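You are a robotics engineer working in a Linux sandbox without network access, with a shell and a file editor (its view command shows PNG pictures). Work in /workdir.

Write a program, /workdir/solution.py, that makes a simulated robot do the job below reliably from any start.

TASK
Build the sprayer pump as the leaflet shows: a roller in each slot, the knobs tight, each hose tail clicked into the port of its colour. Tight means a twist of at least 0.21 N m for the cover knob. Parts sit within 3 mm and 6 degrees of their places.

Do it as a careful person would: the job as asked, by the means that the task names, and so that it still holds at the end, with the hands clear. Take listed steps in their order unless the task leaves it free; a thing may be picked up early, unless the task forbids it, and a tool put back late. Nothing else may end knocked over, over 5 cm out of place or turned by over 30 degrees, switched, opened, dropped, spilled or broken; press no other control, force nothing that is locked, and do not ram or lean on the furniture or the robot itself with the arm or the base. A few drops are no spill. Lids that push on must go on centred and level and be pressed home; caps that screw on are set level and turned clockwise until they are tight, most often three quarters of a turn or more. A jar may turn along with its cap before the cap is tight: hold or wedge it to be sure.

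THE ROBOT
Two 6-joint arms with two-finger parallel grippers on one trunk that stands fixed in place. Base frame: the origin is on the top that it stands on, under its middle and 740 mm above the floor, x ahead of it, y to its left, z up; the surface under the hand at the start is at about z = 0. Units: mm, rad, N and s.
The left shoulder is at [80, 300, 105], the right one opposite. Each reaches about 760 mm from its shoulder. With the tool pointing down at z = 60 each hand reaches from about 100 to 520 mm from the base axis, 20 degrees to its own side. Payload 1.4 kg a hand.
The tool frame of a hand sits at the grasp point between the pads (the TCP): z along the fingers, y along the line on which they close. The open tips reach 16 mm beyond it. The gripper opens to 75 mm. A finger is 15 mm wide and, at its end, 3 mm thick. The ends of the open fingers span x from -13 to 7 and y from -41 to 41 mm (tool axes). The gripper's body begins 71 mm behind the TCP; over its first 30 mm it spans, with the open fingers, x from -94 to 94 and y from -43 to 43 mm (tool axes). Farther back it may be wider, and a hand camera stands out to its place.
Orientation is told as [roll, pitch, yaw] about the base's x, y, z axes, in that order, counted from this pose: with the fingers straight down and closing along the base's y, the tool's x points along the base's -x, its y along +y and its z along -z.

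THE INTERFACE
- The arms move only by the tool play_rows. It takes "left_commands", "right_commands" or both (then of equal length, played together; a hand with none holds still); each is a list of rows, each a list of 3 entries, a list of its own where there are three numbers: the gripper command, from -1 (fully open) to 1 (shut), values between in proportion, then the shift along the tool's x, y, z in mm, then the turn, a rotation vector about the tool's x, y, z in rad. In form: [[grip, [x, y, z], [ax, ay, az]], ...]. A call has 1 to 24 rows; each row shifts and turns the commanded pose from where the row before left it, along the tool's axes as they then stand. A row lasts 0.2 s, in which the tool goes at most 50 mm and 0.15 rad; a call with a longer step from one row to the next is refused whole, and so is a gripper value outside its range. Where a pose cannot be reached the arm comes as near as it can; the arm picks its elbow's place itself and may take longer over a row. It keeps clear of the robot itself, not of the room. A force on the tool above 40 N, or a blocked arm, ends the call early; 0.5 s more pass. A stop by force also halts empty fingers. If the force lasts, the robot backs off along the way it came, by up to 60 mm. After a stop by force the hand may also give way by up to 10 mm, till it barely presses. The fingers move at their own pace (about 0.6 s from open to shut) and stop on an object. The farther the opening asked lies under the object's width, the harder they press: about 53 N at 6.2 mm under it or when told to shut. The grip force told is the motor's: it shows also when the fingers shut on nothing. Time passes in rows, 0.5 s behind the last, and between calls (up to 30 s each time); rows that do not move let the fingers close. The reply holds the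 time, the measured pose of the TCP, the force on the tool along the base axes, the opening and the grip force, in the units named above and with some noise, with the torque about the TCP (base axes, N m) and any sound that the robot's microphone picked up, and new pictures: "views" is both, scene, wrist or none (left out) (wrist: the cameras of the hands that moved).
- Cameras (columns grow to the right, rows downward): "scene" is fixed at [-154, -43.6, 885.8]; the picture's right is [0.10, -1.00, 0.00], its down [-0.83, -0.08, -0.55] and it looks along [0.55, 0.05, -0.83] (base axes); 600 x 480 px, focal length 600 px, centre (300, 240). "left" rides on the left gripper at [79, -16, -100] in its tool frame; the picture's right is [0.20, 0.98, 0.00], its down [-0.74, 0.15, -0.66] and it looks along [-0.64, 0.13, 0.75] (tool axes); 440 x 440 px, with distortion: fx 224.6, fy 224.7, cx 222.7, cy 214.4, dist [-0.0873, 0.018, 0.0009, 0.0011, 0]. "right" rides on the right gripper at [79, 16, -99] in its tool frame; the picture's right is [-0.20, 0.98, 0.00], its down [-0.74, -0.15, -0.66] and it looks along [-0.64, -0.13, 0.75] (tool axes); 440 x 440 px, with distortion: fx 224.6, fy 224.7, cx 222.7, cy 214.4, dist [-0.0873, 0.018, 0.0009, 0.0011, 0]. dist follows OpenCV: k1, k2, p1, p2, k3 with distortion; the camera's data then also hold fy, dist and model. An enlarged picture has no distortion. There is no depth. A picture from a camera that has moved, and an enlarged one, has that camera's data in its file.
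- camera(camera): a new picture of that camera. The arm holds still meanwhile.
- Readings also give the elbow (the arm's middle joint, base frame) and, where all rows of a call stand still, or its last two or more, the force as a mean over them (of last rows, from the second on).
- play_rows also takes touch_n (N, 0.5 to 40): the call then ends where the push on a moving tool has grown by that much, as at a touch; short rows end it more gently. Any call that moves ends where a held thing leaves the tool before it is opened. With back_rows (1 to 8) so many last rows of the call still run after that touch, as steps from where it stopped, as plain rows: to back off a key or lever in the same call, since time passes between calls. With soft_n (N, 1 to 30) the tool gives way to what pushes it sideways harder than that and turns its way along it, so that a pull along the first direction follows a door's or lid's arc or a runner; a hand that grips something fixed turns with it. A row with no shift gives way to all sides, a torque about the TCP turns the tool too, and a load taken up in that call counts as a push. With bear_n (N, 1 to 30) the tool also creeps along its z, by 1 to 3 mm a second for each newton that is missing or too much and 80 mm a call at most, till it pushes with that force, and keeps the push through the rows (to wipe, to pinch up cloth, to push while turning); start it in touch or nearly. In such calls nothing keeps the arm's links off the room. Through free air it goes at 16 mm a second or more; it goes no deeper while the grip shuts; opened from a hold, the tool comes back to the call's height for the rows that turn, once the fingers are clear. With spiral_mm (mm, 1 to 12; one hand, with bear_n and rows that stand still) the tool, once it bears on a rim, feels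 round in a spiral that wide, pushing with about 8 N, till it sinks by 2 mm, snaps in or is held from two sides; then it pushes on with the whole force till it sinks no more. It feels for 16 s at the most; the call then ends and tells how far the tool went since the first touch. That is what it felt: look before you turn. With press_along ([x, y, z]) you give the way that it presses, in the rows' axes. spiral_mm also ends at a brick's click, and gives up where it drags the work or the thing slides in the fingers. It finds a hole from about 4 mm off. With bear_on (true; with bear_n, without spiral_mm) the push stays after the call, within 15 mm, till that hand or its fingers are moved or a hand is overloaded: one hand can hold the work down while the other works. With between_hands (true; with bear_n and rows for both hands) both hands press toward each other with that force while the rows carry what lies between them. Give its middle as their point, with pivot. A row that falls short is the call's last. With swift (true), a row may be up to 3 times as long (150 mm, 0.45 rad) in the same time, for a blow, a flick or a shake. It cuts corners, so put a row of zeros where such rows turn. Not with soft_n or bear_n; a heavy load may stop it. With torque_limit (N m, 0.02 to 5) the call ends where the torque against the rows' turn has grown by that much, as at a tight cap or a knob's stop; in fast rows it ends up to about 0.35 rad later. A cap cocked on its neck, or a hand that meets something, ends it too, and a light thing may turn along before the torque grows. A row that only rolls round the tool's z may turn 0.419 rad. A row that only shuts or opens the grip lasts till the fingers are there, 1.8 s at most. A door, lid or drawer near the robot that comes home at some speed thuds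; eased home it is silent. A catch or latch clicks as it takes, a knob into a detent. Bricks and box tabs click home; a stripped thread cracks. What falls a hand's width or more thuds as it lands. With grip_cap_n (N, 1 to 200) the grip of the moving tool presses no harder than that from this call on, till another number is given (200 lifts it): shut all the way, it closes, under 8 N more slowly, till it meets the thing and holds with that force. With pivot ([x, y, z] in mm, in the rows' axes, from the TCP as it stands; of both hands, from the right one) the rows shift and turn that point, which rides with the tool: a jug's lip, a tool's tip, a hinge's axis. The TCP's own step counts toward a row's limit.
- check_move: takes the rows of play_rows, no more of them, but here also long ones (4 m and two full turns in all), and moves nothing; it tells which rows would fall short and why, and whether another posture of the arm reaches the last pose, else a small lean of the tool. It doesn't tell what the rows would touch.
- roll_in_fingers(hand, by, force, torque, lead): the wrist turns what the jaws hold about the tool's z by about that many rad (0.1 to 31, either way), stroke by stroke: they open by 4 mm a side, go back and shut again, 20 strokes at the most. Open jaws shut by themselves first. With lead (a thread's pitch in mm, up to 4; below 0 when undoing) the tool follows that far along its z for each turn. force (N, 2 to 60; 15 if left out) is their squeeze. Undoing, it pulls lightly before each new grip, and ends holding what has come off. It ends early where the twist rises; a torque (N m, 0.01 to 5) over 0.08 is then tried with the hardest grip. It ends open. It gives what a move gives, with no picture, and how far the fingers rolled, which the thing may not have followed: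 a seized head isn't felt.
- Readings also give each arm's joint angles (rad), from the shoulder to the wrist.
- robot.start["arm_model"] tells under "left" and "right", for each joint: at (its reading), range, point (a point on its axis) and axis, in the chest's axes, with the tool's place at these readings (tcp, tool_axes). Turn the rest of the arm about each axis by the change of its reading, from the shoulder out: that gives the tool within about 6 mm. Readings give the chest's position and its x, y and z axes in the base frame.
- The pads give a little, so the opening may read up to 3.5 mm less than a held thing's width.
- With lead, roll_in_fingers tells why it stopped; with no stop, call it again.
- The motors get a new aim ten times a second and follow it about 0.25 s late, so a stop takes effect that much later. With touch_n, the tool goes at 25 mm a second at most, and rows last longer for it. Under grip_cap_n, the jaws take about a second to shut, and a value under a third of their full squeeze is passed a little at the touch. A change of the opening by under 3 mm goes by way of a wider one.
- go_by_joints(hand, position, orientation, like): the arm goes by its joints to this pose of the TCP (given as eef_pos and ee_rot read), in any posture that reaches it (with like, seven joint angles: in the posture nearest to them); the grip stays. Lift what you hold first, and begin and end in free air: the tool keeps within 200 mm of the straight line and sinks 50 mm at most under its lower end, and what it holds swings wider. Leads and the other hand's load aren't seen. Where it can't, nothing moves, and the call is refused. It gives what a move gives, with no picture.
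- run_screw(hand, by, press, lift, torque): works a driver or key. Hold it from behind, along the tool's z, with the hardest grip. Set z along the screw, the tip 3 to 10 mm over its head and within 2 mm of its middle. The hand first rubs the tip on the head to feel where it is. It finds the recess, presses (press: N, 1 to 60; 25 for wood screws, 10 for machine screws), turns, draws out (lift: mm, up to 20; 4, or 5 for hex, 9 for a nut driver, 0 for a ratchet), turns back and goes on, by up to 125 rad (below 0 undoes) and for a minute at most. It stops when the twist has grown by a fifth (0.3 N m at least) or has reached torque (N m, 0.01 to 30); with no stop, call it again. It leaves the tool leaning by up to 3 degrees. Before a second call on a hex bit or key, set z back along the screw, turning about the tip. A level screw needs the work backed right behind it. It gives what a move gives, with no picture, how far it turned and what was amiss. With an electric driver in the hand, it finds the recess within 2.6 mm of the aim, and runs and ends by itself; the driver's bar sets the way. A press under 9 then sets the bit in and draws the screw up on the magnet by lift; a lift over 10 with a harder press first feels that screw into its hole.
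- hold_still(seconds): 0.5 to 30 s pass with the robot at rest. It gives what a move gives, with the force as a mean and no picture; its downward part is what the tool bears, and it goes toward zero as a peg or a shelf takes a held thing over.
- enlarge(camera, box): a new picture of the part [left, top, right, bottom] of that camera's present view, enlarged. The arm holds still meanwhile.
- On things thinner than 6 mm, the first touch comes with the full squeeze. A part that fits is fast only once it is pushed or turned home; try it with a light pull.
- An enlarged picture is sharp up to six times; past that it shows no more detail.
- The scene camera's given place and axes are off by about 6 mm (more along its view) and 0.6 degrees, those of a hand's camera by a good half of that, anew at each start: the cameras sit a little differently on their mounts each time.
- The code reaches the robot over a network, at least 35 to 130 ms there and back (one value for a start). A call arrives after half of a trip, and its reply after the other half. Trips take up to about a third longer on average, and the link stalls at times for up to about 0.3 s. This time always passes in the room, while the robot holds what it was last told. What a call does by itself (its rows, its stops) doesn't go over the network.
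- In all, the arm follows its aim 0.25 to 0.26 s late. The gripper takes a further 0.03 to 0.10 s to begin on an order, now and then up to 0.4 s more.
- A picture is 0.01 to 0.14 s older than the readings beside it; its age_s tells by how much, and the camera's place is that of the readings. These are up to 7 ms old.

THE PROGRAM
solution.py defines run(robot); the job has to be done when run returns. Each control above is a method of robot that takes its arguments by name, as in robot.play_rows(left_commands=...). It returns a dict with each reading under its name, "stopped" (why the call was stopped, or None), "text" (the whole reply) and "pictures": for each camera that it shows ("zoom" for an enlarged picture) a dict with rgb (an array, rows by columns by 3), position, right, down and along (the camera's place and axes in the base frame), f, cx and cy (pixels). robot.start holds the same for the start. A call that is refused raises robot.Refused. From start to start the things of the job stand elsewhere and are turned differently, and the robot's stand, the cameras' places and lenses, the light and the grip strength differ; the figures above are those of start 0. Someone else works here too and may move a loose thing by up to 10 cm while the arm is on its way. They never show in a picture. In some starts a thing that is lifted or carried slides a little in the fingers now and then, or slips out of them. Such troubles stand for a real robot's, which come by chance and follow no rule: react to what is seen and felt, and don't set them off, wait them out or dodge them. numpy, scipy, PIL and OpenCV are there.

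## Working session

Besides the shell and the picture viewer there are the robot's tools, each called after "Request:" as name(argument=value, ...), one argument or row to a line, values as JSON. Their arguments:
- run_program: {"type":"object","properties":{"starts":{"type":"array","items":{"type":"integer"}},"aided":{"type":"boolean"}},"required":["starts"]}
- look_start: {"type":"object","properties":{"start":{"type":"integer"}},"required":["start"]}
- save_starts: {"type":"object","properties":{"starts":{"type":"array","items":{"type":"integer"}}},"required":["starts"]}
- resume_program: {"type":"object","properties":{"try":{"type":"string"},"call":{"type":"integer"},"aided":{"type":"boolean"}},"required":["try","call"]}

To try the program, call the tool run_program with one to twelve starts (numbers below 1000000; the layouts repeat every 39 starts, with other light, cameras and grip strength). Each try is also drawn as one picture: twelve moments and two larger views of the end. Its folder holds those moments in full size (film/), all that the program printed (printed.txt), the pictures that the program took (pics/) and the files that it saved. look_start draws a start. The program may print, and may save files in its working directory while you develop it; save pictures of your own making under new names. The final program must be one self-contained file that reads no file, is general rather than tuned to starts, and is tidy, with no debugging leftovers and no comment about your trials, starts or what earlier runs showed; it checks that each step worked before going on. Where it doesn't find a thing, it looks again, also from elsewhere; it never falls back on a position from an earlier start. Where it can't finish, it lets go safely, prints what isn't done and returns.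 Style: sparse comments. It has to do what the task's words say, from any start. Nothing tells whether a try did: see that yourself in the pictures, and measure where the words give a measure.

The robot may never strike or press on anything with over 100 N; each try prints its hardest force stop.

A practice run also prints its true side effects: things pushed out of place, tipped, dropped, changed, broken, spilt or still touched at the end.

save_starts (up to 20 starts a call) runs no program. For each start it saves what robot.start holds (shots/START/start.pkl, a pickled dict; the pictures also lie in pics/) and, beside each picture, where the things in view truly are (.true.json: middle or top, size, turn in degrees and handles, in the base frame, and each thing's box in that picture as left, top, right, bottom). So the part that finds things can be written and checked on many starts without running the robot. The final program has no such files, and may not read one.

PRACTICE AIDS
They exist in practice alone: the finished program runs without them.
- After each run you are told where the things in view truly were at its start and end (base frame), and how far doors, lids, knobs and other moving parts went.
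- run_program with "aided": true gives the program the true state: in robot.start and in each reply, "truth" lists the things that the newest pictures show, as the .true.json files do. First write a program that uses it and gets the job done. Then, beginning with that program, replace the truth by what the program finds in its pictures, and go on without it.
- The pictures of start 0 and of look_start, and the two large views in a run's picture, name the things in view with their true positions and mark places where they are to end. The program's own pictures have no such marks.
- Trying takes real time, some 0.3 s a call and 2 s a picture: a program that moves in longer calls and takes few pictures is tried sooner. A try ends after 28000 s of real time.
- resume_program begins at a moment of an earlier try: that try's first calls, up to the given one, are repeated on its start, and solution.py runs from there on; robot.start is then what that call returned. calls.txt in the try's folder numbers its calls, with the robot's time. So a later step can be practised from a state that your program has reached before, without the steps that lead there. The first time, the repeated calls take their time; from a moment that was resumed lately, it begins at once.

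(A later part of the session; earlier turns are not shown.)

```bash
cd /workdir && cat src/c_vision.py src/d_arm.py
```

```text
# ---------------------------------------------------------------- vision

def sample(image, pixels):
    pixels = (pixels - .5).astype(np.float32)
    return cv2.remap(image, pixels[..., 0], pixels[..., 1], cv2.INTER_LINEAR, borderMode=cv2.BORDER_REPLICATE)


class View:
    """An undistorted picture, its camera's pose, and what blocks the sight."""

    def __init__(self, picture, camera, hulls=(), posts=()):
        self.camera, self.posts = camera, list(posts)
        self.focal, self.centre = picture['f'], np.array([picture['cx'], picture['cy']])
        self.rgb = cv2.GaussianBlur(picture['rgb'].astype(np.float32), (0, 0), .8)
        blocked = np.ones(self.rgb.shape[:2], np.uint8)
        blocked[1:-1, 1:-1] = 0
        for hull in hulls:
            cv2.fillConvexPoly(blocked, cv2.convexHull(self.project(hull).astype(np.int32)), 1)
        self.free = 1 - cv2.dilate(blocked, np.ones((7, 7), np.uint8)).astype(np.float32)

    def project(self, points):
        local = moved(inv(self.camera), points)
        return local[..., :2] / np.maximum(local[..., 2:], 1) * self.focal + self.centre

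    def scale(self, pose):
        return self.focal / max(moved(inv(self.camera), pose[:3, 3])[2], 1)

    def outline(self, shape, pose):
        outline = Outline(moved(inv(pose), self.camera[:3, 3]))
        shape(outline)
        rows = outline.rows
        for post in self.posts:
            rows = rows[distance_to_post(moved(pose, rows[:, :3]), self.camera[:3, 3], post) > post[2]]
        return rows

    def match(self, shape, pose, reach):
        """Seeks each visible outline point's edge within `reach` pixels across it."""
        rows = self.outline(shape, pose)
        if len(rows):
            rows = rows[sample(self.free, self.project(moved(pose, rows[:, :3]))[None])[0] > .5]
        if not len(rows):
            return np.zeros((0, 3)), np.zeros((0, 2)), np.zeros((0, 2)), 0
        points = rows[:, :3]
        pixels, ahead, outside = (self.project(moved(pose, points + .1 * step))
                                  for step in (0, rows[:, 3:6], rows[:, 6:9]))
        normals = (ahead - pixels)[:, ::-1] * (1, -1)
        normals *= (np.sign((normals * (outside - pixels)).sum(1)) / (norm(normals, axis=1) + 1e-12))[:, None]
        offsets = np.arange(-reach - 3, reach + 3.01, .5)
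        profile = sample(self.rgb, pixels[:, None] + normals[:, None] * offsets[:, None])
        slope = norm(profile[:, 6:-4] - profile[:, 4:-6], axis=2)
        tint = (np.log(profile + 8) * rows[:, None, 9:12]).sum(2)
        contrast = np.where(rows[:, 9:12].any(1)[:, None], tint[:, :-10] - tint[:, 10:], slope / 10) / rows[:, 12:]
        offsets, mid = offsets[6:-6], slope[:, 1:-1]
        peak = (mid >= slope[:, :-2]) & (mid > slope[:, 2:]) & (contrast[:, 1:-1] > 1)
        merit = peak * np.minimum(contrast[:, 1:-1], 3) * np.sqrt(mid) * np.exp(-(offsets / reach) ** 2)
        best, found = merit.argmax(1), merit.max(1) > 0
        a, b, c = (slope[np.arange(len(best)), best + k] for k in range(3))
        shift = offsets[best] + .25 * np.clip((a - c) / np.minimum(a - 2 * b + c, -1e-6), -1, 1)
        return points[found], (pixels + normals * shift[:, None])[found], normals[found], len(points)

    def search(self, shape, pose, radius, yaws=(0,)):
        """Slides and turns the shape in its own plane; gives (merit, pose), best first."""
        step = max(2.5 / self.scale(pose), radius / 16)
        steps = np.arange(-(radius // step), radius // step + 1) * step
        grid = np.stack(np.meshgrid(steps, steps, [0.0]), -1).reshape(-1, 3)
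        tints = np.log(cv2.GaussianBlur(self.rgb, (0, 0), .4 * step * self.scale(pose)) + 8)
        results = []
        for yaw in yaws:
            turned = pose @ upright(MID, yaw)
            rows = self.outline(shape, turned)
            rows = rows[::1 + len(rows) // 120]
            if len(rows) < 8:
                continue
            shifts = (grid @ pose[:3, :3].T)[:, None]
            inner, outer = (self.project(moved(turned, rows[:, :3] + s * step * rows[:, 6:9]) + shifts) for s in (-1, 1))
            change = sample(tints, inner) - sample(tints, outer)
            contrast = np.where(rows[:, 9:12].any(1), (change * rows[:, 9:12]).sum(2), norm(change, axis=2) / 2)
            free = sample(self.free, (inner + outer) / 2)
            merit = (np.clip(contrast / (2 * rows[:, 12]), -.3, 1) * free).sum(1) / np.maximum(free.sum(1), .6 * len(rows))
            results.append((merit.max(), frame(shifts[merit.argmax(), 0]) @ turned))
        return sorted(results, key=lambda result: -result[0])

    def on_level(self, pixel, height):
        ray = self.camera[:3, :3] @ np.r_[(pixel - self.centre) / self.focal, 1]
        return self.camera[:3, 3] + ray * (height - self.camera[2, 3]) / min(ray[2], -.05)

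    def blobs(self, hue, size, height):
        """Places at a height where a patch of that hue and size stands out, clearest first."""
        small, free = (cv2.resize(image, None, fx=.25, fy=.25, interpolation=cv2.INTER_AREA) for image in (self.rgb, self.free))
        tint = np.log(small + 8) @ np.float32(HUES[hue])
        sigma = size * self.scale(frame(self.on_level(np.array(self.free.shape) / 2, height))) / 4
        inner, outer = (cv2.GaussianBlur(tint * free, (0, 0), s) / (cv2.GaussianBlur(free, (0, 0), s) + 1e-3)
                        for s in (sigma, 2 * sigma))
        strength = (inner - outer) * free
        peaks = np.argwhere((strength == cv2.dilate(strength, np.ones((5, 5)))) & (strength > .02))
        return [self.on_level(4 * peak[::-1] + 2, height) for peak in sorted(peaks, key=lambda p: -strength[tuple(p)])]


Fit = namedtuple('Fit', 'pose share count')


def fit(sights, prior, spread, start=None, reach=2.5):
    """Refines a pose on (view, shape) pairs. `spread` is the prior's (xy, z, lean, yaw)."""
    pose = prior if start is None else start
    stiffness = np.array(spread, float)[[0, 0, 1, 2, 2, 3]] ** -2.0
    for fraction in (1, .7, .45, .25, 0, 0):
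        spans = [max(3, round(fraction * reach * view.scale(pose))) for view, _ in sights]
        matches = [view.match(shape, pose, span) for (view, shape), span in zip(sights, spans)]
        for _ in range(3):
            normal, pull, count = np.diag(stiffness), stiffness * twist_of(inv(prior) @ pose), 0
            for (view, _), (points, pixels, normals, _), span in zip(sights, matches, spans):
                seen = inv(view.camera) @ pose
                local, now = moved(seen, points), view.project(moved(pose, points))
                miss = ((now - pixels) * normals).sum(1)
                push = np.c_[view.focal * normals, -((now - view.centre) * normals).sum(1)] / local[:, 2:] @ seen[:3, :3]
                slopes = np.c_[push, np.cross(points, push)]
                weights = 1 / (1 + (miss / (.3 * span)) ** 2) ** 2 * min(1, (3 / span) ** 2)
                normal += slopes.T @ (slopes * weights[:, None])
                pull += slopes.T @ (weights * miss)
                count += (np.abs(miss) < 1).sum()
            step = -np.linalg.solve(normal, pull)
            pose = pose @ frame(step[:3], step[3:])
    return Fit(pose, count / max(1, sum(match[3] for match in matches)), count)


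# ---------------------------------------------------------------- arm

BACKLASH = np.array([.0024, .0003, .0003, .001, .0015, .0012])


def camera_pose(picture):
    axes = np.stack([picture['right'], picture['down'], picture['along']], 1)
    return frame(picture['position'], Rotation.from_matrix(axes).as_matrix())


class Arm:
    """One arm, with a model of where its tool truly is for given joint readings."""

    def __init__(self, robot, hand):
        self.robot, self.hand, self.reply = robot, hand, robot.start
        model, chest = robot.start['arm_model'][hand], np.array(robot.start['chest position'])
        self.used = norm(model['axis'], axis=1) > .5
        self.home, self.limits, self.axes, self.points = (
            np.array(model[key], float)[self.used] for key in ('at', 'range', 'axis', 'point'))
        self.axes /= norm(self.axes, axis=1)[:, None]
        self.points += chest
        self.rest = frame(model['tcp'] + chest, Rotation.from_matrix(np.transpose(model['tool_axes'])).as_matrix())
        self.lens = {key: robot.start['pictures'][hand][key] for key in ('f', 'cx', 'cy', 'dist')}
        self.size = robot.start['pictures'][hand]['rgb'].shape[0]
        self.told_mount = self.mount = inv(self.told()) @ camera_pose(robot.start['pictures'][hand])
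        self.shots = 1
        self.base, self.flange = np.eye(4), np.eye(4)
        self.offsets, self.backlash, self.side = np.zeros(6), np.zeros(6), np.zeros(6)
        self.angles, self.grip = self.home, -1.0
        self.take_stock(True)

    def read(self, name):
        return self.reply[f'{self.hand}_{name}']

    def told(self):
        return frame(self.read('eef_pos'), Rotation.from_euler('xyz', self.read('ee_rot')).as_matrix() @ DOWNWARD)

    def take_stock(self, stopped):
        """Tracks the motors, and the side of its backlash on which each one lies."""
        angles = np.array(self.read('joint angles'))[self.used]
        self.side, self.angles = np.clip(self.side + (angles - self.angles) / .0025, -1, 1), angles
        self.motors = self.solve(self.told(), angles, self.chain)
        if stopped:
            self.aim, self.goal, self.trim = self.told(), self.joints, self.motors - self.joints

    def chain(self, joints):
        pose, axes, points = np.eye(4), np.zeros((6, 3)), np.zeros((6, 3))
        for i, angle in enumerate(joints - self.home):
            axes[i], points[i] = pose[:3, :3] @ self.axes[i], moved(pose, self.points[i])
            turn = rot(self.axes[i] * angle)
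            pose = pose @ frame(self.points[i] - turn @ self.points[i], turn)
        return pose @ self.rest, axes, points

    def true_chain(self, joints):
        pose, axes, points = self.chain(joints + self.offsets)
        return self.base @ pose @ self.flange, axes @ self.base[:3, :3].T, moved(self.base, points)

    def solve(self, target, joints=None, chain=None):
        joints = self.goal if joints is None else joints
        for _ in range(30):
            pose, axes, points = (chain or self.true_chain)(joints)
            miss = np.r_[target[:3, 3] - pose[:3, 3], 200 * turn_of(target @ inv(pose))]
            if np.abs(miss).max() < .005:
                return joints
            slopes = np.c_[np.cross(axes, pose[:3, 3] - points), 200 * axes]
            step = np.linalg.solve(slopes @ slopes.T + 4 * np.eye(6), slopes @ miss)
            joints = joints + step * min(1, .4 / np.abs(step).max())
        return np.full(6, np.nan)

    def reach(self, target):
        """The joints for a pose, found from a posture that faces it."""
        joints = self.home.copy()
        pose, axes, _ = self.true_chain(joints)
        joints[0] += axes[0, 2] * wrap(self.bearing(target[:3, 3]) - self.bearing(pose[:3, 3]))
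        return self.solve(target, joints)

    def can_reach(self, target):
        """In reach, off the joint limits, and with the elbow bent enough for fine work."""
        joints = self.reach(target)
        return bool(np.all((joints > self.limits[:, 0] + .08) & (joints < self.limits[:, 1] - .08))) and joints[2] > .8

    def bearing(self, place):
        away = place - moved(self.base, self.points[0])
        return np.arctan2(away[1], away[0])

    def eased(self, target):
        """The pose, leaning outward just as much as the wrist needs."""
        axis = heading(self.bearing(target[:3, 3]) - PI / 2)
        for lean in np.arange(0, 1, .03):
            pose = frame(target[:3, 3], rot(axis * lean) @ target[:3, :3])
            if self.can_reach(pose):
                return pose
        raise Failure('a place is out of reach')

    @property
    def joints(self):
        return self.motors - self.backlash * self.side

    @property
    def tool(self):
        return self.true_chain(self.joints)[0]

    @property
    def width(self):
        return self.read('grip_width')

    @property
    def force(self):
        return self.base[:3, :3] @ self.read('force')

    def play(self, path, **options):
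        """Runs through joint goals, one a row. False if the robot stopped short."""
        if not np.isfinite(path).all():
            raise Failure('a move is out of reach')
        for first in range(0, len(path), 24):
            rows, aim = [], self.aim
            for joints in path[first:first + 24]:
                pose = self.chain(joints + self.trim)[0]
                step, aim = twist_of(inv(aim) @ pose), pose
                rows.append([self.grip, step[:3].tolist(), step[3:].tolist()])
            self.reply = self.robot.play_rows(**{f'{self.hand}_commands': rows}, **options)
            self.aim, self.goal = aim, joints
            stopped = bool(self.reply['stopped']) or 'approached as far as' in self.reply['text']
            self.take_stock(stopped)
            if stopped:
                return False
        return True

    def sweep(self, *targets):
        """Goes through poses by the joints, starting and ending gently."""
        path = [self.goal]
        for target in targets:
            start, end = path[-1], self.reach(target)
            if not np.isfinite(end).all():
                raise Failure('a place is out of reach')
            poses = [self.chain(joints)[0] for joints in np.linspace(start, end, 7)]
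            steps = np.array([twist_of(inv(a) @ b) for a, b in zip(poses, poses[1:])])
            rows = 6 * 1.57 * max(norm(steps[:, :3], axis=1).max() / 40, norm(steps[:, 3:], axis=1).max() / .11)
            path += [start + (end - start) * (1 - np.cos(s)) / 2 for s in np.linspace(0, PI, int(rows) + 2)[1:]]
        self.trim = np.zeros(6)
        return self.play(path + path[-1:])

    def slide(self, target, pace=12.0, **options):
        """Goes straight to a pose, by `pace` mm a row at most."""
        start = self.true_chain(self.goal)[0]
        shift, turn = target[:3, 3] - start[:3, 3], turn_of(inv(start) @ target)
        path = [self.goal]
        for s in np.linspace(0, 1, int(max(norm(shift) / pace, norm(turn) / .08)) + 2)[1:]:
            path.append(self.solve(frame(start[:3, 3] + s * shift, start[:3, :3] @ rot(s * turn)), path[-1]))
        return self.play(path[1:], **options)

    def miss(self, point):
        """How far a point of the tool lags behind its goal."""
        return moved(self.true_chain(self.goal)[0], point) - moved(self.tool, point)

    def correct(self, shift, point):
        """Shifts the next moves by the three big joints, whose friction matters least."""
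        pose, axes, points = self.true_chain(self.joints)
        slopes = np.cross(axes, moved(pose, point) - points)[:3]
        self.trim = np.clip(self.trim + np.r_[np.linalg.solve(slopes.T, shift), 0, 0, 0], -.06, .06)

    def settle(self, point, within, tries=8):
        """Trims the joints till a point of the tool is near its goal."""
        if norm(turn_of(inv(self.tool) @ self.true_chain(self.goal)[0])) > .015:
            self.trim = np.clip(self.trim + .7 * (self.goal - self.joints), -.06, .06)
            self.play([self.goal])
        for _ in range(tries):
            miss = self.miss(point)
            if norm(miss * (1, 1, .6)) < within:
                return
            self.correct(.8 * miss, point)
            self.play([self.goal])

    def relax(self):
        """Aims at where the tool is, so that it pushes on nothing."""
        self.play([self.joints])

    def open_to(self, width):
        self.grip = float(np.clip(1 - width / 37.5, -1, 1))
        self.play([self.goal] * 3)

    def look(self, place=None, radius=0, posts=()):
        """An enlarged picture round a place, or the whole view."""
        half, middle = self.size / 2, np.full(2, self.size / 2)
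        if place is not None:
            local = moved(inv(self.tool @ self.mount), place)
            ray, lens = local[:2] / max(local[2], 1), self.lens
            bend = 1 + lens['dist'][0] * min(ray @ ray, 2) + lens['dist'][1] * min(ray @ ray, 2) ** 2
            half = int(np.clip(lens['f'] * radius / max(local[2], 1), 37, half))
            middle = np.clip(lens['f'] * bend * ray + (lens['cx'], lens['cy']), half, self.size - half).round()
        box = [int(edge) for edge in (*(middle - half), *(middle + half))]
        picture = self.robot.enlarge(camera=self.hand, box=box)['pictures']['zoom']
        self.shots += 1
        drift = twist_of(inv(self.told() @ self.told_mount) @ camera_pose(picture)) / self.shots
        self.told_mount = self.told_mount @ frame(drift[:3], drift[3:])
        self.motors = self.solve(camera_pose(picture) @ inv(self.told_mount), self.motors, self.chain)
        tool = self.tool
        return View(picture, tool @ self.mount, [moved(tool, hull) for hull in hand_hulls(self.width)], posts)

    def calibrate(self, sightings):
        """Fits the arm's errors to (motors, backlash sides, true camera pose) sightings."""
        motors, _, camera = sightings[0]
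        told = self.chain(motors)[0] @ self.mount @ inv(camera)
        base, rim = inv(upright(told[:3, 3], yaw_of(told))), frame(RIM * UP)
        spread = np.r_[[30] * 3, .01, .01, .2, [.06] * 6, BACKLASH * .5 + .0004, [1] * 3, [.006] * 3]

        def misses(scaled):
            x = scaled * spread
            self.base, self.flange = base @ frame(x[:3], x[3:6]), frame(x[18:21], x[21:])
            self.offsets, self.backlash = x[6:12], BACKLASH + x[12:18]
            errors = [twist_of(inv(rim) @ self.true_chain(motors - self.backlash * side)[0] @ self.mount @ inv(camera) @ rim)
                      for motors, side, camera in sightings]
            errors = np.array(errors) / np.repeat([.4, .002], 3)
            return np.r_[(errors / (1 + (errors / 4) ** 2) ** .25).ravel(), scaled]

        return misses(least_squares(misses, np.zeros(24), max_nfev=20).x)[:-24].reshape(-1, 6)
```

```bash
cd /workdir && cat src/e_job.py
```

```text
# ---------------------------------------------------------------- parts

# Each part's frame sits in the middle of its top. top: that height on the board; seated: in the pump;
# depth: how far down the fingertips reach; period: its symmetry; bulk: enclosing cylinders
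# (radius, low, high); patch: its (hue, size, z) from afar; edges: outline points that prove it.
Part = namedtuple('Part', 'name count shape top seated width depth period bulk patch edges')
ROTOR = Part('rotor', 1, rotor_shape, 106, 116.5, 16, 30, PI / 3,
             ((33, -82, -51), (8.5, -92, 0)), ('dark', 18, -66), 70)
ROLLER = Part('roller', 6, roller_shape, 45, 65.6, 16, 9, 0, ((8.5, -31, 0),), ('pale', 6, -9), 25)
COVER = Part('cover', 1, cover_shape, 51, 91.2, 46, 11, 2 * PI,
             ((53, -25, -15), (23.5, -15, 0)), ('blue', 15, -13), 110)
BEARING = Part('bearing', 1, bearing_shape, 34, 96.2, 32, 9, 0, ((16.5, -20, 0),), ('ungreen', 9, -2), 65)
KNOB = Part('knob', 3, knob_shape, 38, 100.3, 31, 9, PI / 3, ((16.5, -24, 0),), ('dark', 9, -6), 50)
TAILS = {hue: Part(f'{hue} hose tail', 1, partial(tail_shape, hue=hue), 72, 97.3, 16.5, 27, PI / 3,
                   ((14.5, -41, -31), (9, -58, 0)), (hue, 9, -27), 40) for hue in PORTS}
PARTS = (ROTOR, ROLLER, COVER, BEARING, KNOB, *TAILS.values())
HOUSING = [(0, 0, 48, 0, RIM), *((x, y, 4.5, 0, STUD) for x, y, _ in STUDS),
           *((x, y, 10, 0, RIM) for x, y, _ in STUDS), *((x, y, 15.5, 0, PORT) for x, y, _ in PORTS.values())]
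TIP = 16.0
PROBES = ((0, 0), (0, 0), (-1.6, 0), (1.6, 0), (0, 1.6), (0, -1.6), (-2.8, 1), (-2.8, -1), (2.8, 1), (2.8, -1))


class Thing:
    def __init__(self, part, pose):
        self.part, self.pose = part, pose

    @property
    def place(self):
        return self.pose[:3, 3]

    @property
    def length(self):
        return -min(low for _, low, _ in self.part.bulk)

    @property
    def posts(self):
        centres = [moved(self.pose, UP * (low + high) / 2) for _, low, high in self.part.bulk]
        return [(x, y, radius, z - (high - low) / 2, z + (high - low) / 2)
                for (x, y, z), (radius, low, high) in zip(centres, self.part.bulk)]


def grasp_of(part, yaw, tilt):
    """The tool's pose in the part's frame."""
    return hand_pose(-part.depth * UP, yaw, tilt) @ frame(-TIP * UP)


def clearance(tool, width, posts):
    corners = np.array(hand_hulls(width)[:4])
    shares = np.linspace(0, 1, 8)[:, None, None, None]
    rims = np.concatenate([corners, (corners + corners[:, [2, 3, 0, 1, 6, 7, 4, 5]]) / 2], 1)
    fingers = shares * rims[:, [0, 1, 2, 3, 8, 9]] + (1 - shares) * rims[:, [4, 5, 6, 7, 12, 13]]
    body = np.stack(np.meshgrid(np.linspace(-94, 94, 15), np.linspace(-43, 43, 7), -68), -1)
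    points, posts = moved(tool, np.r_[fingers.reshape(-1, 1, 3), body.reshape(-1, 1, 3)]), np.array(posts)
    return np.maximum(norm(points[..., :2] - posts[:, :2], axis=2) - posts[:, 2], points[..., 2] - posts[:, 4]).min()


def seek(view, part, place, radius, yaws=None):
    """The best fit of an upright part near a place."""
    yaws = np.arange(0, part.period + 1e-6, .2) if yaws is None else yaws
    finds = [find for find in view.search(part.shape, upright(place), radius, yaws)[:2] if find[0] > .22]
    fits = [fit([(view, part.shape)], pose, (5, 3, .02, .15), reach=3) for _, pose in finds]
    return max(fits, key=lambda found: found.count, default=Fit(upright(place), 0, 0))


def proven(found, part):
    return found.share > .62 and found.count >= part.edges


# ---------------------------------------------------------------- the job

def park(arm):
    """Lifts the idle hand and swings it to its own side."""
    foot, bearing = arm.points[0] * (1, 1, 0), arm.bearing(arm.tool[:3, 3])
    arm.sweep(*(arm.eased(hand_pose(foot + 200 * heading(yaw) + 260 * UP, yaw, 0))
                for yaw in (bearing, .35 * np.sign(foot[1]))))


class Job:
    def __init__(self, robot):
        self.robot, self.arm = robot, Arm(robot, 'left')
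        self.loose, self.fitted = [], []
        self.held, self.hold, self.pump = None, np.eye(4), np.eye(4)

    def lookout(self, bearing, radius=290, height=200):
        arm = self.arm
        foot = moved(arm.base, arm.points[0]) * (1, 1, 0)
        return arm.eased(hand_pose(foot + radius * heading(bearing) + height * UP, bearing, 0))

    def sighting(self, view, finds):
        fits = [fit([(view, empty_pump_shape)], pose, (10, 10, .06, .1), reach=7)
                for _, pose in sorted(finds, key=lambda find: -find[0])[:2]]
        best = max(fits, key=lambda found: found.count, default=None)
        if best and best.share > .62 and best.count > 130:
            pump = fit([(view, empty_pump_shape)], best.pose, (10, 10, .1, .1), reach=1.5).pose
            return [(self.arm.motors, self.arm.side, inv(pump) @ view.camera)]
        return []

    def find_pump(self):
        arm = self.arm
        for radius in (290, 220):
            for bearing in np.array([-.6, -.2, -1., .2, -1.4]):
                arm.sweep(self.lookout(bearing, radius))
                view = arm.look()
                for place in view.blobs('blue', 35, 40)[:3]:
                    finds = view.search(empty_pump_shape, upright(place * (1, 1, 0)), 60, np.arange(48) * PI / 24)
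                    sightings = self.sighting(view, finds)
                    if sightings:
                        return arm.calibrate(sightings)
        raise Failure('the pump housing was not found')

    def calibrate(self):
        """Looks at the pump from all round, and at the fingertips, to learn the arm's errors."""
        arm, sightings, fingers = self.arm, [], []
        bearing = arm.bearing(MID)
        for turn, tilt, back, side, height in (
                (0, .2, 20, 0, 185), (0, .3, 0, -20, 150), (-.6, .15, 10, 50, 150), (-1.3, .1, 0, 0, 160),
                (-.7, .3, -30, -50, 170), (0, 0, 90, -70, 150), (0, .1, 70, 70, 135), (0, .4, -30, 90, 190),
                (.6, .3, -20, 50, 165), (1.3, .1, 0, 0, 150), (.6, .1, 20, -50, 140), (0, 0, 40, 0, 125)):
            place = -back * heading(bearing + turn) + side * heading(bearing + PI / 2) + height * UP
            arm.sweep(arm.eased(hand_pose(place, bearing + turn, tilt)))
            view = arm.look(45 * UP, 125)
            sightings += self.sighting(view, view.search(empty_pump_shape, np.eye(4), 24, (-.1, 0, .1)))
            if sightings:
                arm.calibrate(sightings)
            if abs(turn) > .5 and side <= 0:
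                fingers += [self.finger_sight(width) for width in (20, 75)]
        if len(sightings) < 6:
            raise Failure('the pump housing was not seen well enough')
        self.find_fingers(fingers)
        arm.calibrate(sightings)

    def finger_sight(self, width):
        arm = self.arm
        arm.open_to(width)
        view = arm.look(arm.tool[:3, 3], 52)
        view.camera, view.free[5:-5, 5:-5] = arm.mount, 1
        return view, partial(finger_shape, width=arm.width)

    def find_fingers(self, sights):
        starts = [view.search(shape, np.eye(4), 9)[0][1] for view, shape in sights]
        best = max((fit(sights, np.eye(4), (4, 4, .005, .005), start, 2) for start in starts), key=lambda found: found.count)
        if best.share > .4:
            self.arm.mount = inv(best.pose) @ self.arm.mount

    def missing(self, part):
        return part.count - sum(thing.part is part for thing in self.loose + self.fitted)

    def spot(self, view):
        """Takes note of the parts in a view that are not yet known."""
        def free(place, room):
            on_pump = abs(place[0]) < 110 and abs(place[1]) < 50
            return not on_pump and norm(place) < 450 and all(norm((place - thing.place)[:2]) > room for thing in self.loose)

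        for part in PARTS:
            hue, size, z = part.patch
            for place in [place for place in view.blobs(hue, size, part.top + z) if free(place, 15)][:part.count + 5]:
                if self.missing(part):
                    found = seek(view, part, place - z * UP, 1.4 * size + 4)
                    if proven(found, part) and free(found.pose[:3, 3], 15):
                        self.loose.append(Thing(part, upright((*found.pose[:2, 3], part.top), yaw_of(found.pose))))

    def survey(self):
        arm = self.arm
        for radius, turns in ((290, (.45, 0, -.4, -.75, .8)), (350, (.65, .25, -.2, -.6)), (220, (-.7, -.2, .3, .8))):
            for turn in turns:
                if any(map(self.missing, PARTS)):
                    self.travel(self.lookout(arm.bearing(MID) + turn, radius))
                    self.spot(arm.look(moved(arm.tool @ arm.mount, (0, -42, 100)), 54))

    def posts(self, but=None):
        return HOUSING + [post for thing in self.loose + self.fitted if thing is not but for post in thing.posts]

    def screens(self, but=None):
        return [post for thing in self.loose + self.fitted if thing is not but for post in thing.posts]

    def travel(self, target):
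        """Goes to a pose, passing over everything on the board."""
        arm = self.arm
        low = moved(self.hold, -self.held.length * UP) if self.held else TIP * UP
        ceiling = max(post[4] for post in self.posts(self.held)) + 22
        ends = [(pose, ceiling - moved(pose, low)[2]) for pose in (arm.tool, target)]
        if not arm.sweep(*(arm.eased(raised(pose, rise)) for pose, rise in ends if rise > 0), target):
            raise Failure('the arm was stopped on its way')

    def holds(self, thing, pose, rise, tilt, gap):
        """The (cost, yaw) of each way to stand at a part's pose and above it."""
        arm, posts, options = self.arm, self.posts(thing), []
        for yaw in np.arange(48) * PI / 24:
            tool = pose @ grasp_of(thing.part, yaw, tilt)
            swing = abs(wrap(yaw_of(pose) + yaw - arm.bearing(pose[:3, 3])))
            room = min(clearance(tool, thing.part.width + more, posts) for more in (0, gap)) if swing < 2.1 else 0
            if room > 1 and arm.can_reach(raised(tool, rise)) and arm.can_reach(tool):
                options.append((swing + max(0, 6 - room), yaw))
        return options

    def plan(self, thing, seat, rise):
        """Chooses a grasp, and the seat turned to suit it, that the arm reaches at both ends."""
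        period, plans = thing.part.period, []
        for tilt in np.arange(0, .6, .06):
            starts = self.holds(thing, thing.pose, 22, tilt, 22)
            ends = self.holds(thing, seat, rise, tilt, 8) if starts else []
            plans += [(6 * tilt + start_cost + end_cost, tilt, start, end) for start_cost, start in starts
                      for end_cost, end in ends if not period or abs(wrap(end - start, period)) < .01]
            if plans and min(plans)[0] < 6 * tilt + .8:
                break
        if not plans:
            raise Failure(f'no way to hold the {thing.part.name}')
        _, tilt, start, end = min(plans)
        return grasp_of(thing.part, start, tilt), seat @ upright(MID, end - start)

    def gaze(self, thing):
        radius = max(radius for radius, _, _ in thing.part.bulk)
        return self.arm.look(moved(thing.pose, -.5 * thing.length * UP), .5 * thing.length + radius + 8, self.screens(thing))

    def locate(self, thing, radius):
        turns = np.array([0, -.1, .1] if thing.part.period else [0])
        found = seek(self.gaze(thing), thing.part, thing.place, radius, yaw_of(thing.pose) + turns)
        if proven(found, thing.part):
            thing.pose = upright(found.pose[:3, 3], yaw_of(found.pose))
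        return proven(found, thing.part)

    def pick(self, thing, grasp):
        arm, part = self.arm, thing.part
        arm.grip = 1 - min(75, part.width + 22) / 37.5
        self.travel(arm.eased(raised(thing.pose @ grasp, part.depth + 40)))
        if not self.locate(thing, 14):
            raise Failure('not seen')
        for height in (part.depth + 8, 0):
            arm.slide(arm.eased(raised(thing.pose @ grasp, height)))
            arm.settle(TIP * UP, 1.2)
            if not self.locate(thing, 4):
                raise Failure('not seen')
        if norm((inv(grasp) @ inv(thing.pose) @ arm.tool)[:3, 3]) > 2:
            arm.slide(thing.pose @ grasp)
            arm.settle(TIP * UP, 1.2)
        before = arm.tool
        arm.open_to(0)
        self.held, self.hold = thing, inv(before) @ thing.pose
        self.loose.remove(thing)
        arm.slide(raised(arm.tool, 22), pace=8)
        self.check_hold()

    def check_hold(self):
        thing = self.held
        thing.pose = self.arm.tool @ self.hold
        shape = whole_roller_shape if thing.part is ROLLER else thing.part.shape
        found = fit([(self.gaze(thing), shape)], thing.pose, (1.5, 1.5, .02, .05))
        thing.pose, self.hold = found.pose, inv(self.arm.tool) @ found.pose
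        return found

    def check_pump(self):
        if self.held:
            self.held.pose = self.arm.tool @ self.hold
        cover = next((thing for thing in self.fitted if thing.part is COVER), None)
        view = self.arm.look(50 * UP, 120, self.screens(cover) + (self.held.posts if self.held else []))
        found = fit([(view, closed_pump_shape if cover else pump_shape)], self.pump, (3, 2, .01, .02), reach=4)
        if found.share > .55 and found.count > 50:
            self.pump = found.pose
        return found

    def check_rotor(self):
        rotor = self.fitted[0]
        view = self.arm.look(moved(self.pump, AXLE + RIM * UP), 48, self.screens(rotor) + (self.held.posts if self.held else []))
        found = fit([(view, seated_rotor_shape)], self.pump @ upright(AXLE + ROTOR.seated * UP, yaw_of(rotor.pose)), (.7, .4, .003, .06), reach=3)
        if found.share > .5 and found.count > 30:
            pose = inv(self.pump) @ found.pose
            rotor.pose = upright((*pose[:2, 3], ROTOR.seated), yaw_of(pose))
        return found

    def bring(self, thing, seat, low, high):
        """Picks a part up and holds it `high` over its seat, which comes back turned to suit the grasp."""
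        arm = self.arm
        grasp, end = self.plan(thing, raised(seat, low), high - low)
        self.pick(thing, grasp)
        seat = raised(end, -low)
        self.travel(arm.eased(raised(self.pump @ seat, high + 10) @ inv(self.hold)))
        arm.settle(self.foot, 2.5)
        arm.slide(raised(self.pump @ seat, high) @ inv(self.hold), pace=5)
        self.check_hold()
        self.check_pump()
        return seat

    @property
    def foot(self):
        return moved(self.hold, -self.held.length * UP)

    def lower(self, seat, until, gate=-9, force=9):
        """Brings the held part down the seat's axis till it is `until` above it, or lands. Gives its height."""
        arm, foot = self.arm, self.foot
        home = self.pump @ seat @ inv(self.hold)
        end = moved(home, foot)
        aimed = moved(arm.true_chain(arm.goal)[0], foot)[2] - end[2]
        rest, last, stalls, waits = min(arm.force[2], 6), np.inf, 0, 0
        while True:
            off, push = moved(arm.tool, foot) - end, arm.force[2] - rest
            if gate + 1 < off[2] < gate + 5 and norm(off[:2]) > .7 and waits < 5:
                waits += 1
            else:
                stalls, last = (stalls + 1, last) if off[2] > last - .7 else (0, off[2])
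                if off[2] < until or stalls > (2 if off[2] < 1.5 else 3) + 3 * (push < force / 2):
                    return off[2]
                aimed -= min(np.clip((force - push) / 4, -1, 2.5), off[2] - until + 1)
            arm.correct(.6 * arm.miss(foot) * (1, 1, 0), foot)
            arm.play([arm.solve(raised(home, aimed))])

    def insert(self, seat, until, gate, slack=1.5):
        """Lowers the held part through a gate. Where it lands, lifts it, looks again and tries close by."""
        arm = self.arm
        for ahead, aside in PROBES:
            sight = moved(arm.tool, self.foot) - moved(arm.tool, arm.mount[:3, 3])
            bearing = np.arctan2(sight[1], sight[0])
            aim = frame(ahead * heading(bearing) + aside * heading(bearing + PI / 2)) @ seat
            height = self.lower(aim, until, gate)
            if height < max(until, 0) + slack:
                return aim
            arm.slide(raised(self.pump @ seat, max(height, gate) + 12) @ inv(self.hold), pace=5)
            arm.slide(raised(self.pump @ seat, max(height, gate) + 9) @ inv(self.hold))
            self.check_hold()
            self.check_pump()
        raise Failure(f'the {self.held.part.name} would not go in')

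    def release(self, seat):
        arm, thing = self.arm, self.held
        arm.relax()
        arm.open_to(thing.part.width + 8)
        self.held, thing.pose = None, seat
        self.fitted.append(thing)
        arm.slide(arm.eased(raised(arm.tool, thing.part.depth + 10)), pace=6)

    def nearest(self, part):
        shoulder = moved(self.arm.base, self.arm.points[0])
        return min((thing for thing in self.loose if thing.part is part), key=lambda thing: norm(thing.place - shoulder))

    def fit_rotor(self):
        seat = self.bring(self.nearest(ROTOR), upright(AXLE + ROTOR.seated * UP), 0, 44)
        self.lower(frame(-.4 * AXLE) @ seat, 22)
        self.check_pump()
        self.lower(seat, -2)
        self.release(seat)

    def slot(self, index):
        return upright(moved(self.fitted[0].pose, 23.7 * heading(index * PI / 3)) * (1, 1, 0) + ROLLER.seated * UP)

    def fit_roller(self, index):
        seat = self.bring(self.nearest(ROLLER), self.slot(index), 11.5, 44)
        self.check_rotor()
        seat[:3, 3] = self.slot(index)[:3, 3]
        self.insert(seat, 12.5, 30.5)
        self.release(seat)

    def fit_cover(self):
        seat = self.bring(self.nearest(COVER), upright(AXLE + COVER.seated * UP), 0, 62)
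        self.insert(seat, 31, 50)
        self.check_hold()
        self.check_pump()
        self.insert(seat, -2, 18.7)
        self.release(seat)

    def fit_bearing(self):
        seat = self.bring(self.nearest(BEARING), upright(AXLE + BEARING.seated * UP), 5.5, 54)
        self.insert(seat, 27, 42)
        self.check_hold()
        self.check_pump()
        self.insert(seat, 6, 15)
        self.release(seat)


    def twist(self, angle, **options):
        """Turns the held part about the vertical."""
        arm, start = self.arm, self.arm.true_chain(self.arm.goal)[0]
        axis, path = frame(moved(start, self.foot)), [arm.goal]
        for turn in np.linspace(0, angle, int(abs(angle) / .1) + 2)[1:]:
            path.append(arm.solve(axis @ upright(MID, turn) @ inv(axis) @ start, path[-1]))
        return arm.play(path[1:], **options)
```

```bash
cd /workdir && cat solution.py dev/dbg.py; cat build.sh dev/last.sh; ls runs | tail -8
```

```text
import sys; sys.path.insert(0,'/workdir/dev')
from dbg import *
def knob(job,si,tilt):
    arm=job.arm
    job.fit_cover(); tr(job,'pump cover')
    knob=job.nearest(KNOB); st=STUDS[si]; b=arm.bearing(st)
    seat=upright(st+KNOB.seated*UP)
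    g=grasp_of(KNOB,arm.bearing(knob.place)-yaw_of(knob.pose),tilt); job.grasp=g
    gy=yaw_of(g@frame(MID,DOWNWARD)); seat=seat@upright(MID,b+PI/3-gy)
    job.pick(knob,g)
    job.travel(arm.eased(raised(job.pump@seat,34)@inv(job.hold))); arm.settle(job.foot,2.5)
    arm.slide(raised(job.pump@seat,24)@inv(job.hold),pace=5); job.check_hold(); job.check_pump()
    say(job.lower(seat,-2,8.7)); job.check_hold(); job.check_pump(); tr(job,'cover knob'); checkpoint(job,'landed')
    return knob,seat
def strokes(job,knob,seat):
    arm=job.arm
    for k in range(22):
        ok=job.twist(-2*PI/3,torque_limit=.25)
        if not ok: break
        z=moved(arm.tool,job.foot)[2]
        arm.open_to(KNOB.width+14)
        start=arm.true_chain(arm.goal)[0]
        job.twist(2*PI/3)
        found=fit([(job.gaze(knob),knob_shape)],knob.pose@upright(MID,0),(1,1,.01,.3),reach=3); knob.pose=found.pose
        truth(LAST[0],'cover knob') if k%3==0 else 0
        arm.slide(upright((*moved(job.pump,seat[:3,3])[:2],knob.place[2]),yaw_of(seat))@inv(job.hold)); arm.settle(job.foot,1.5,3)
        arm.open_to(0)
    checkpoint(job,'tight'); tr(job,'cover knob')
    for k in range(14):
        job.twist(-.06)
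    tr(job,'cover knob')
def run(robot):
    robot=Counter(robot); park(Arm(robot,'right')); job=Job(robot); job.find_pump(); job.calibrate(); job.survey(); arm=job.arm
    checkpoint(job,'survey'); which=os.getcwd()[-1]
    if which=='0': strokes(job,*knob(job,1,.06))
    if which=='2': strokes(job,*knob(job,0,.3))
    if which=='3':
        k,seat=knob(job,2,0)
        for i in range(3):
            r=robot.roll_in_fingers(hand='left',by=14,force=30,torque=.3,lead=1.25); say(r['clock'],r['text']); tr(job,'cover knob')
    if which=='1':
        for hue in PORTS:
            seat=job.bring(job.nearest(TAILS[hue]),upright(PORTS[hue]+97.3*UP),0,30)
            say(job.lower(seat,-2,17.3)); tr(job,hue)
            for f in (15,22,30): say('force',f,job.lower(seat,-3,force=f)); tr(job,hue)
            job.check_hold(); arm.relax()
            for i in range(4): arm.slide(raised(arm.true_chain(arm.goal)[0],2))
            tr(job,hue)
            job.release(seat); tr(job,hue)
"""dev hooks: logging, overlays, checkpoints"""
import sys, os, pickle, time, copy, numpy as np, cv2
sys.path.insert(0,'/workdir/dev')
import core; from core import *
np.set_printoptions(suppress=True,precision=2,linewidth=200)
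LOG=None; NP=[0]; SAVE=True; QUIET=[False]; JOB=[None]; LAST=[{}]
def say(*a):
    global LOG
    if LOG is None: LOG=open('dbg.txt','a')
    print(*a,file=LOG,flush=True)
class Counter:
    def __init__(s,r): s.r=r; s.n=0; s.start=r.start; s.Refused=r.Refused
    def __getattr__(s,k):
        f=getattr(s.r,k)
        def g(**kw):
            s.n+=1; r=f(**kw)
            if r.get('truth'): LAST[0]=r
            return r
        return g
def tw(T):
    t=twist_of(T); return '[%.2f %.2f %.2f | %.2f %.2f %.2f]'%(*t[:3],*np.degrees(t[3:]))
def pl(T):
    return '(%.2f %.2f %.2f yaw %.1f lean %.2f %.2f)'%(*T[:3,3],np.degrees(yaw_of(T)),*np.degrees(T[:2,2]))
def overlay(view,items,s=1):
    im=getattr(view,'raw',view.rgb); im=cv2.resize(np.clip(im[...,::-1],0,255).astype(np.uint8),None,fx=s,fy=s,interpolation=cv2.INTER_CUBIC)
    for shape,pose in items:
        rows=view.outline(shape,pose)
        if not len(rows): continue
        u=view.project(moved(pose,rows[:,:3])); u=u[sample(view.free,u[None])[0]>.5] 
        pts,pix,n,_=view.match(shape,pose,3); g=view.project(moved(pose,pts)); g=g[np.abs(((g-pix)*n).sum(1))<1]
        for U,c in((u,(255,0,255)),(g,(0,255,255))):
            for p in U*s-.5: cv2.circle(im,(int(p[0]*8),int(p[1]*8)),6,c,-1,cv2.LINE_AA,3)
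    return im
_vi=core.View.__init__
def vi(s,picture,*a,**k):
    _vi(s,picture,*a,**k); s.raw=picture['rgb']; s.pic=picture; s.args=(a,k); NP[0]+=1; s.id=NP[0]; s.items={}
    if SAVE:
        os.makedirs('v',exist_ok=True); pickle.dump((picture,a,k),open('v/%03d.pkl'%s.id,'wb')); cv2.imwrite('v/%03d.jpg'%s.id,s.raw[...,::-1])
core.View.__init__=vi
_fit=core.fit
def nm(shape): return getattr(shape,'func',shape).__qualname__.split('_shape')[0]
def fit(sights,prior,spread,start=None,reach=2.5):
    f=_fit(sights,prior,spread,start,reach); v,shape=sights[0]
    if SAVE and (f.share>.5 or not QUIET[0]):
        say('  fit v%d'%v.id,nm(shape),pl(f.pose),'d',tw(inv(prior)@f.pose),'share %.2f n %d'%(f.share,f.count))
        for v,shape in sights:
            if not(nm(shape) in v.items and v.items[nm(shape)][2]>f.count*1.1):
                v.items[nm(shape)]=(shape,f.pose,f.count); cv2.imwrite('v/%03d.jpg'%v.id,overlay(v,[x[:2] for x in v.items.values()]),[1,92])
    return f
core.fit=fit
import re
def extra(r): return [l for l in r['text'].split('\n') if not re.match(r'(left|right)_(eef_pos|ee_rot|force|mean force|torque|grip_width|grip_force|joint angles|elbow):|chest|clock|(left|right) joints allow',l)]
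_play=core.Arm.play
def play(s,path,**k):
    ok=_play(s,path,**k); G=s.true_chain(s.goal)[0]; T=s.tool
    f=lambda v:' '.join('%5.1f'%x for x in v)
    J=JOB[0]; P=moved(T@J.hold,-J.held.length*UP) if J and J.held and J.arm is s else moved(T,TIP*UP)
    say('%4d %6.1f n%-2d'%(s.robot.n,s.reply['clock'],len(path)),'foot' if J and J.held else 'tip ',f(P),'lag',f(T[:3,3]-G[:3,3]),'|',f(np.degrees(turn_of(T@inv(G)))),'F',f(s.base[:3,:3]@s.read('force')),'Tz %.2f'%s.read('torque')[2],'s0 %.1f'%s.side[0],'w',s.width,s.read('grip_force'),'' if ok else 'STOP',*extra(s.reply),k or '')
    return ok
core.Arm.play=play
_cal=core.Arm.calibrate
def cal(s,S):
    r=_cal(s,S); say('  cal',len(S),'rms',r.std(0)*np.repeat([.4,.115],3),'off',np.degrees(s.offsets),'back',np.degrees(s.backlash),'flange',tw(s.flange),'pump in base',pl(inv(s.base))); s.S=S; return r
core.Arm.calibrate=cal
def checkpoint(job,name):
    r=job.robot; job.robot=job.arm.robot=None
    pickle.dump((job,r.n,NP[0]),open(f'ck_{name}.pkl','wb')); job.robot=job.arm.robot=r; say('CHECKPOINT',name,'call',r.n); print('ck',name,r.n)
def restore(robot,path):
    job,n,NP[0]=pickle.load(open(path,'rb')); r=Counter(robot); r.n=n
    for t in job.loose+job.fitted+([job.held] if job.held else []): t.part=[p for p in PARTS if p.name==t.part.name][0]
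    job.robot=job.arm.robot=r; JOB[0]=job; return job
TP=inv(upright((364.35,45.65,0),np.radians(-135)))
def truth(r,*names):
    for t in r.get('truth',[]) if isinstance(r.get('truth'),list) else r.get('truth',{}).get('things',[]):
        if any(n in t['name'] for n in names): say('   T',t['name'],moved(TP,t['centre']).round(1),'yaw',round(t['yaw']+135,1),'tilt',t['tilt'],t['foot_top_z'])

def quiet(name):
    f=getattr(core.Job,name)
    def g(*a,**k):
        QUIET[0]=True
        try: return f(*a,**k)
        finally: QUIET[0]=False
    setattr(core.Job,name,g)
quiet('spot')

_ji=core.Job.__init__
def ji(s,r): _ji(s,r); JOB[0]=s
core.Job.__init__=ji
_look=core.Arm.look
def look(s,*a,**k):
    m=s.motors; v=_look(s,*a,**k)
    if VERB[0]: say('     look dq told',1e3*(m-s.motors),'angles',1e3*(s.angles-s.motors))
    return v
core.Arm.look=look; VERB=[0]
def first(job,part): return [t for t in job.loose if t.part is part][0]

_plan=core.Job.plan
def plan(s,thing,seat,rise):
    t=time.process_time(); g,e=_plan(s,thing,seat,rise); T=e@g; b=s.arm.bearing
    say('PLAN',thing.part.name,pl(thing.pose),'->',pl(e),'tilt %.2f'%np.arccos(-g[2,2]),'swing %.2f %.2f'%tuple(wrap(yaw_of(P@g@frame(MID,DOWNWARD))-b(P[:3,3])) for P in(thing.pose,e)),'room %.1f'%clearance(T,thing.part.width+8,s.posts(thing)),'cpu %.1f'%(time.process_time()-t)); s.grasp=g
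    return g,e
core.Job.plan=plan
_ch=core.Job.check_hold
def ch(s):
    f=_ch(s); say('  hold (tool frame) top',s.hold[:3,3],'foot',s.foot,'vs plan',tw(s.grasp@s.hold)); return f
core.Job.check_hold=ch
def tr(job,*names): truth(job.robot.camera(camera='left'),*names)

def things(r): return r.get('truth',[]) if isinstance(r.get('truth'),list) else r.get('truth',{}).get('things',[])
_cp=core.Job.check_pump
def cp(s):
    f=_cp(s)
    if s.held and LAST[0]:
        c=moved(inv(s.pump)@s.held.pose,-s.held.length/2*UP); T=[moved(TP,t['centre']) for t in things(LAST[0]) if s.held.part.name in t['name'] and (s.held.part is not COVER or 'knob' not in t['name'])]
        if s.held.part is COVER: c=moved(inv(s.pump)@s.held.pose,(0,13.5,-12.5))
        if T:
            t=min(T,key=lambda t:norm(t-c)); d=c-t; v=s.held.place-moved(s.arm.tool,s.arm.mount[:3,3]); b=np.arctan2(v[1],v[0])
            say('  ERR',s.held.part.name.split()[-1],'ahead %.2f aside %.2f z %.2f'%(d@heading(b),d@heading(b+PI/2),d[2]))
    return f
core.Job.check_pump=cp
#!/bin/bash
cd /workdir; cat src/*.py > dev/core.py
#!/bin/bash
cat $(ls -d /workdir/runs/* | tail -1)/dbg.txt | cut -c1-${1:-230}
020_start0
021_start0
022_start0
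023_start0
024_start0
024_start1
024_start2
024_start3
```

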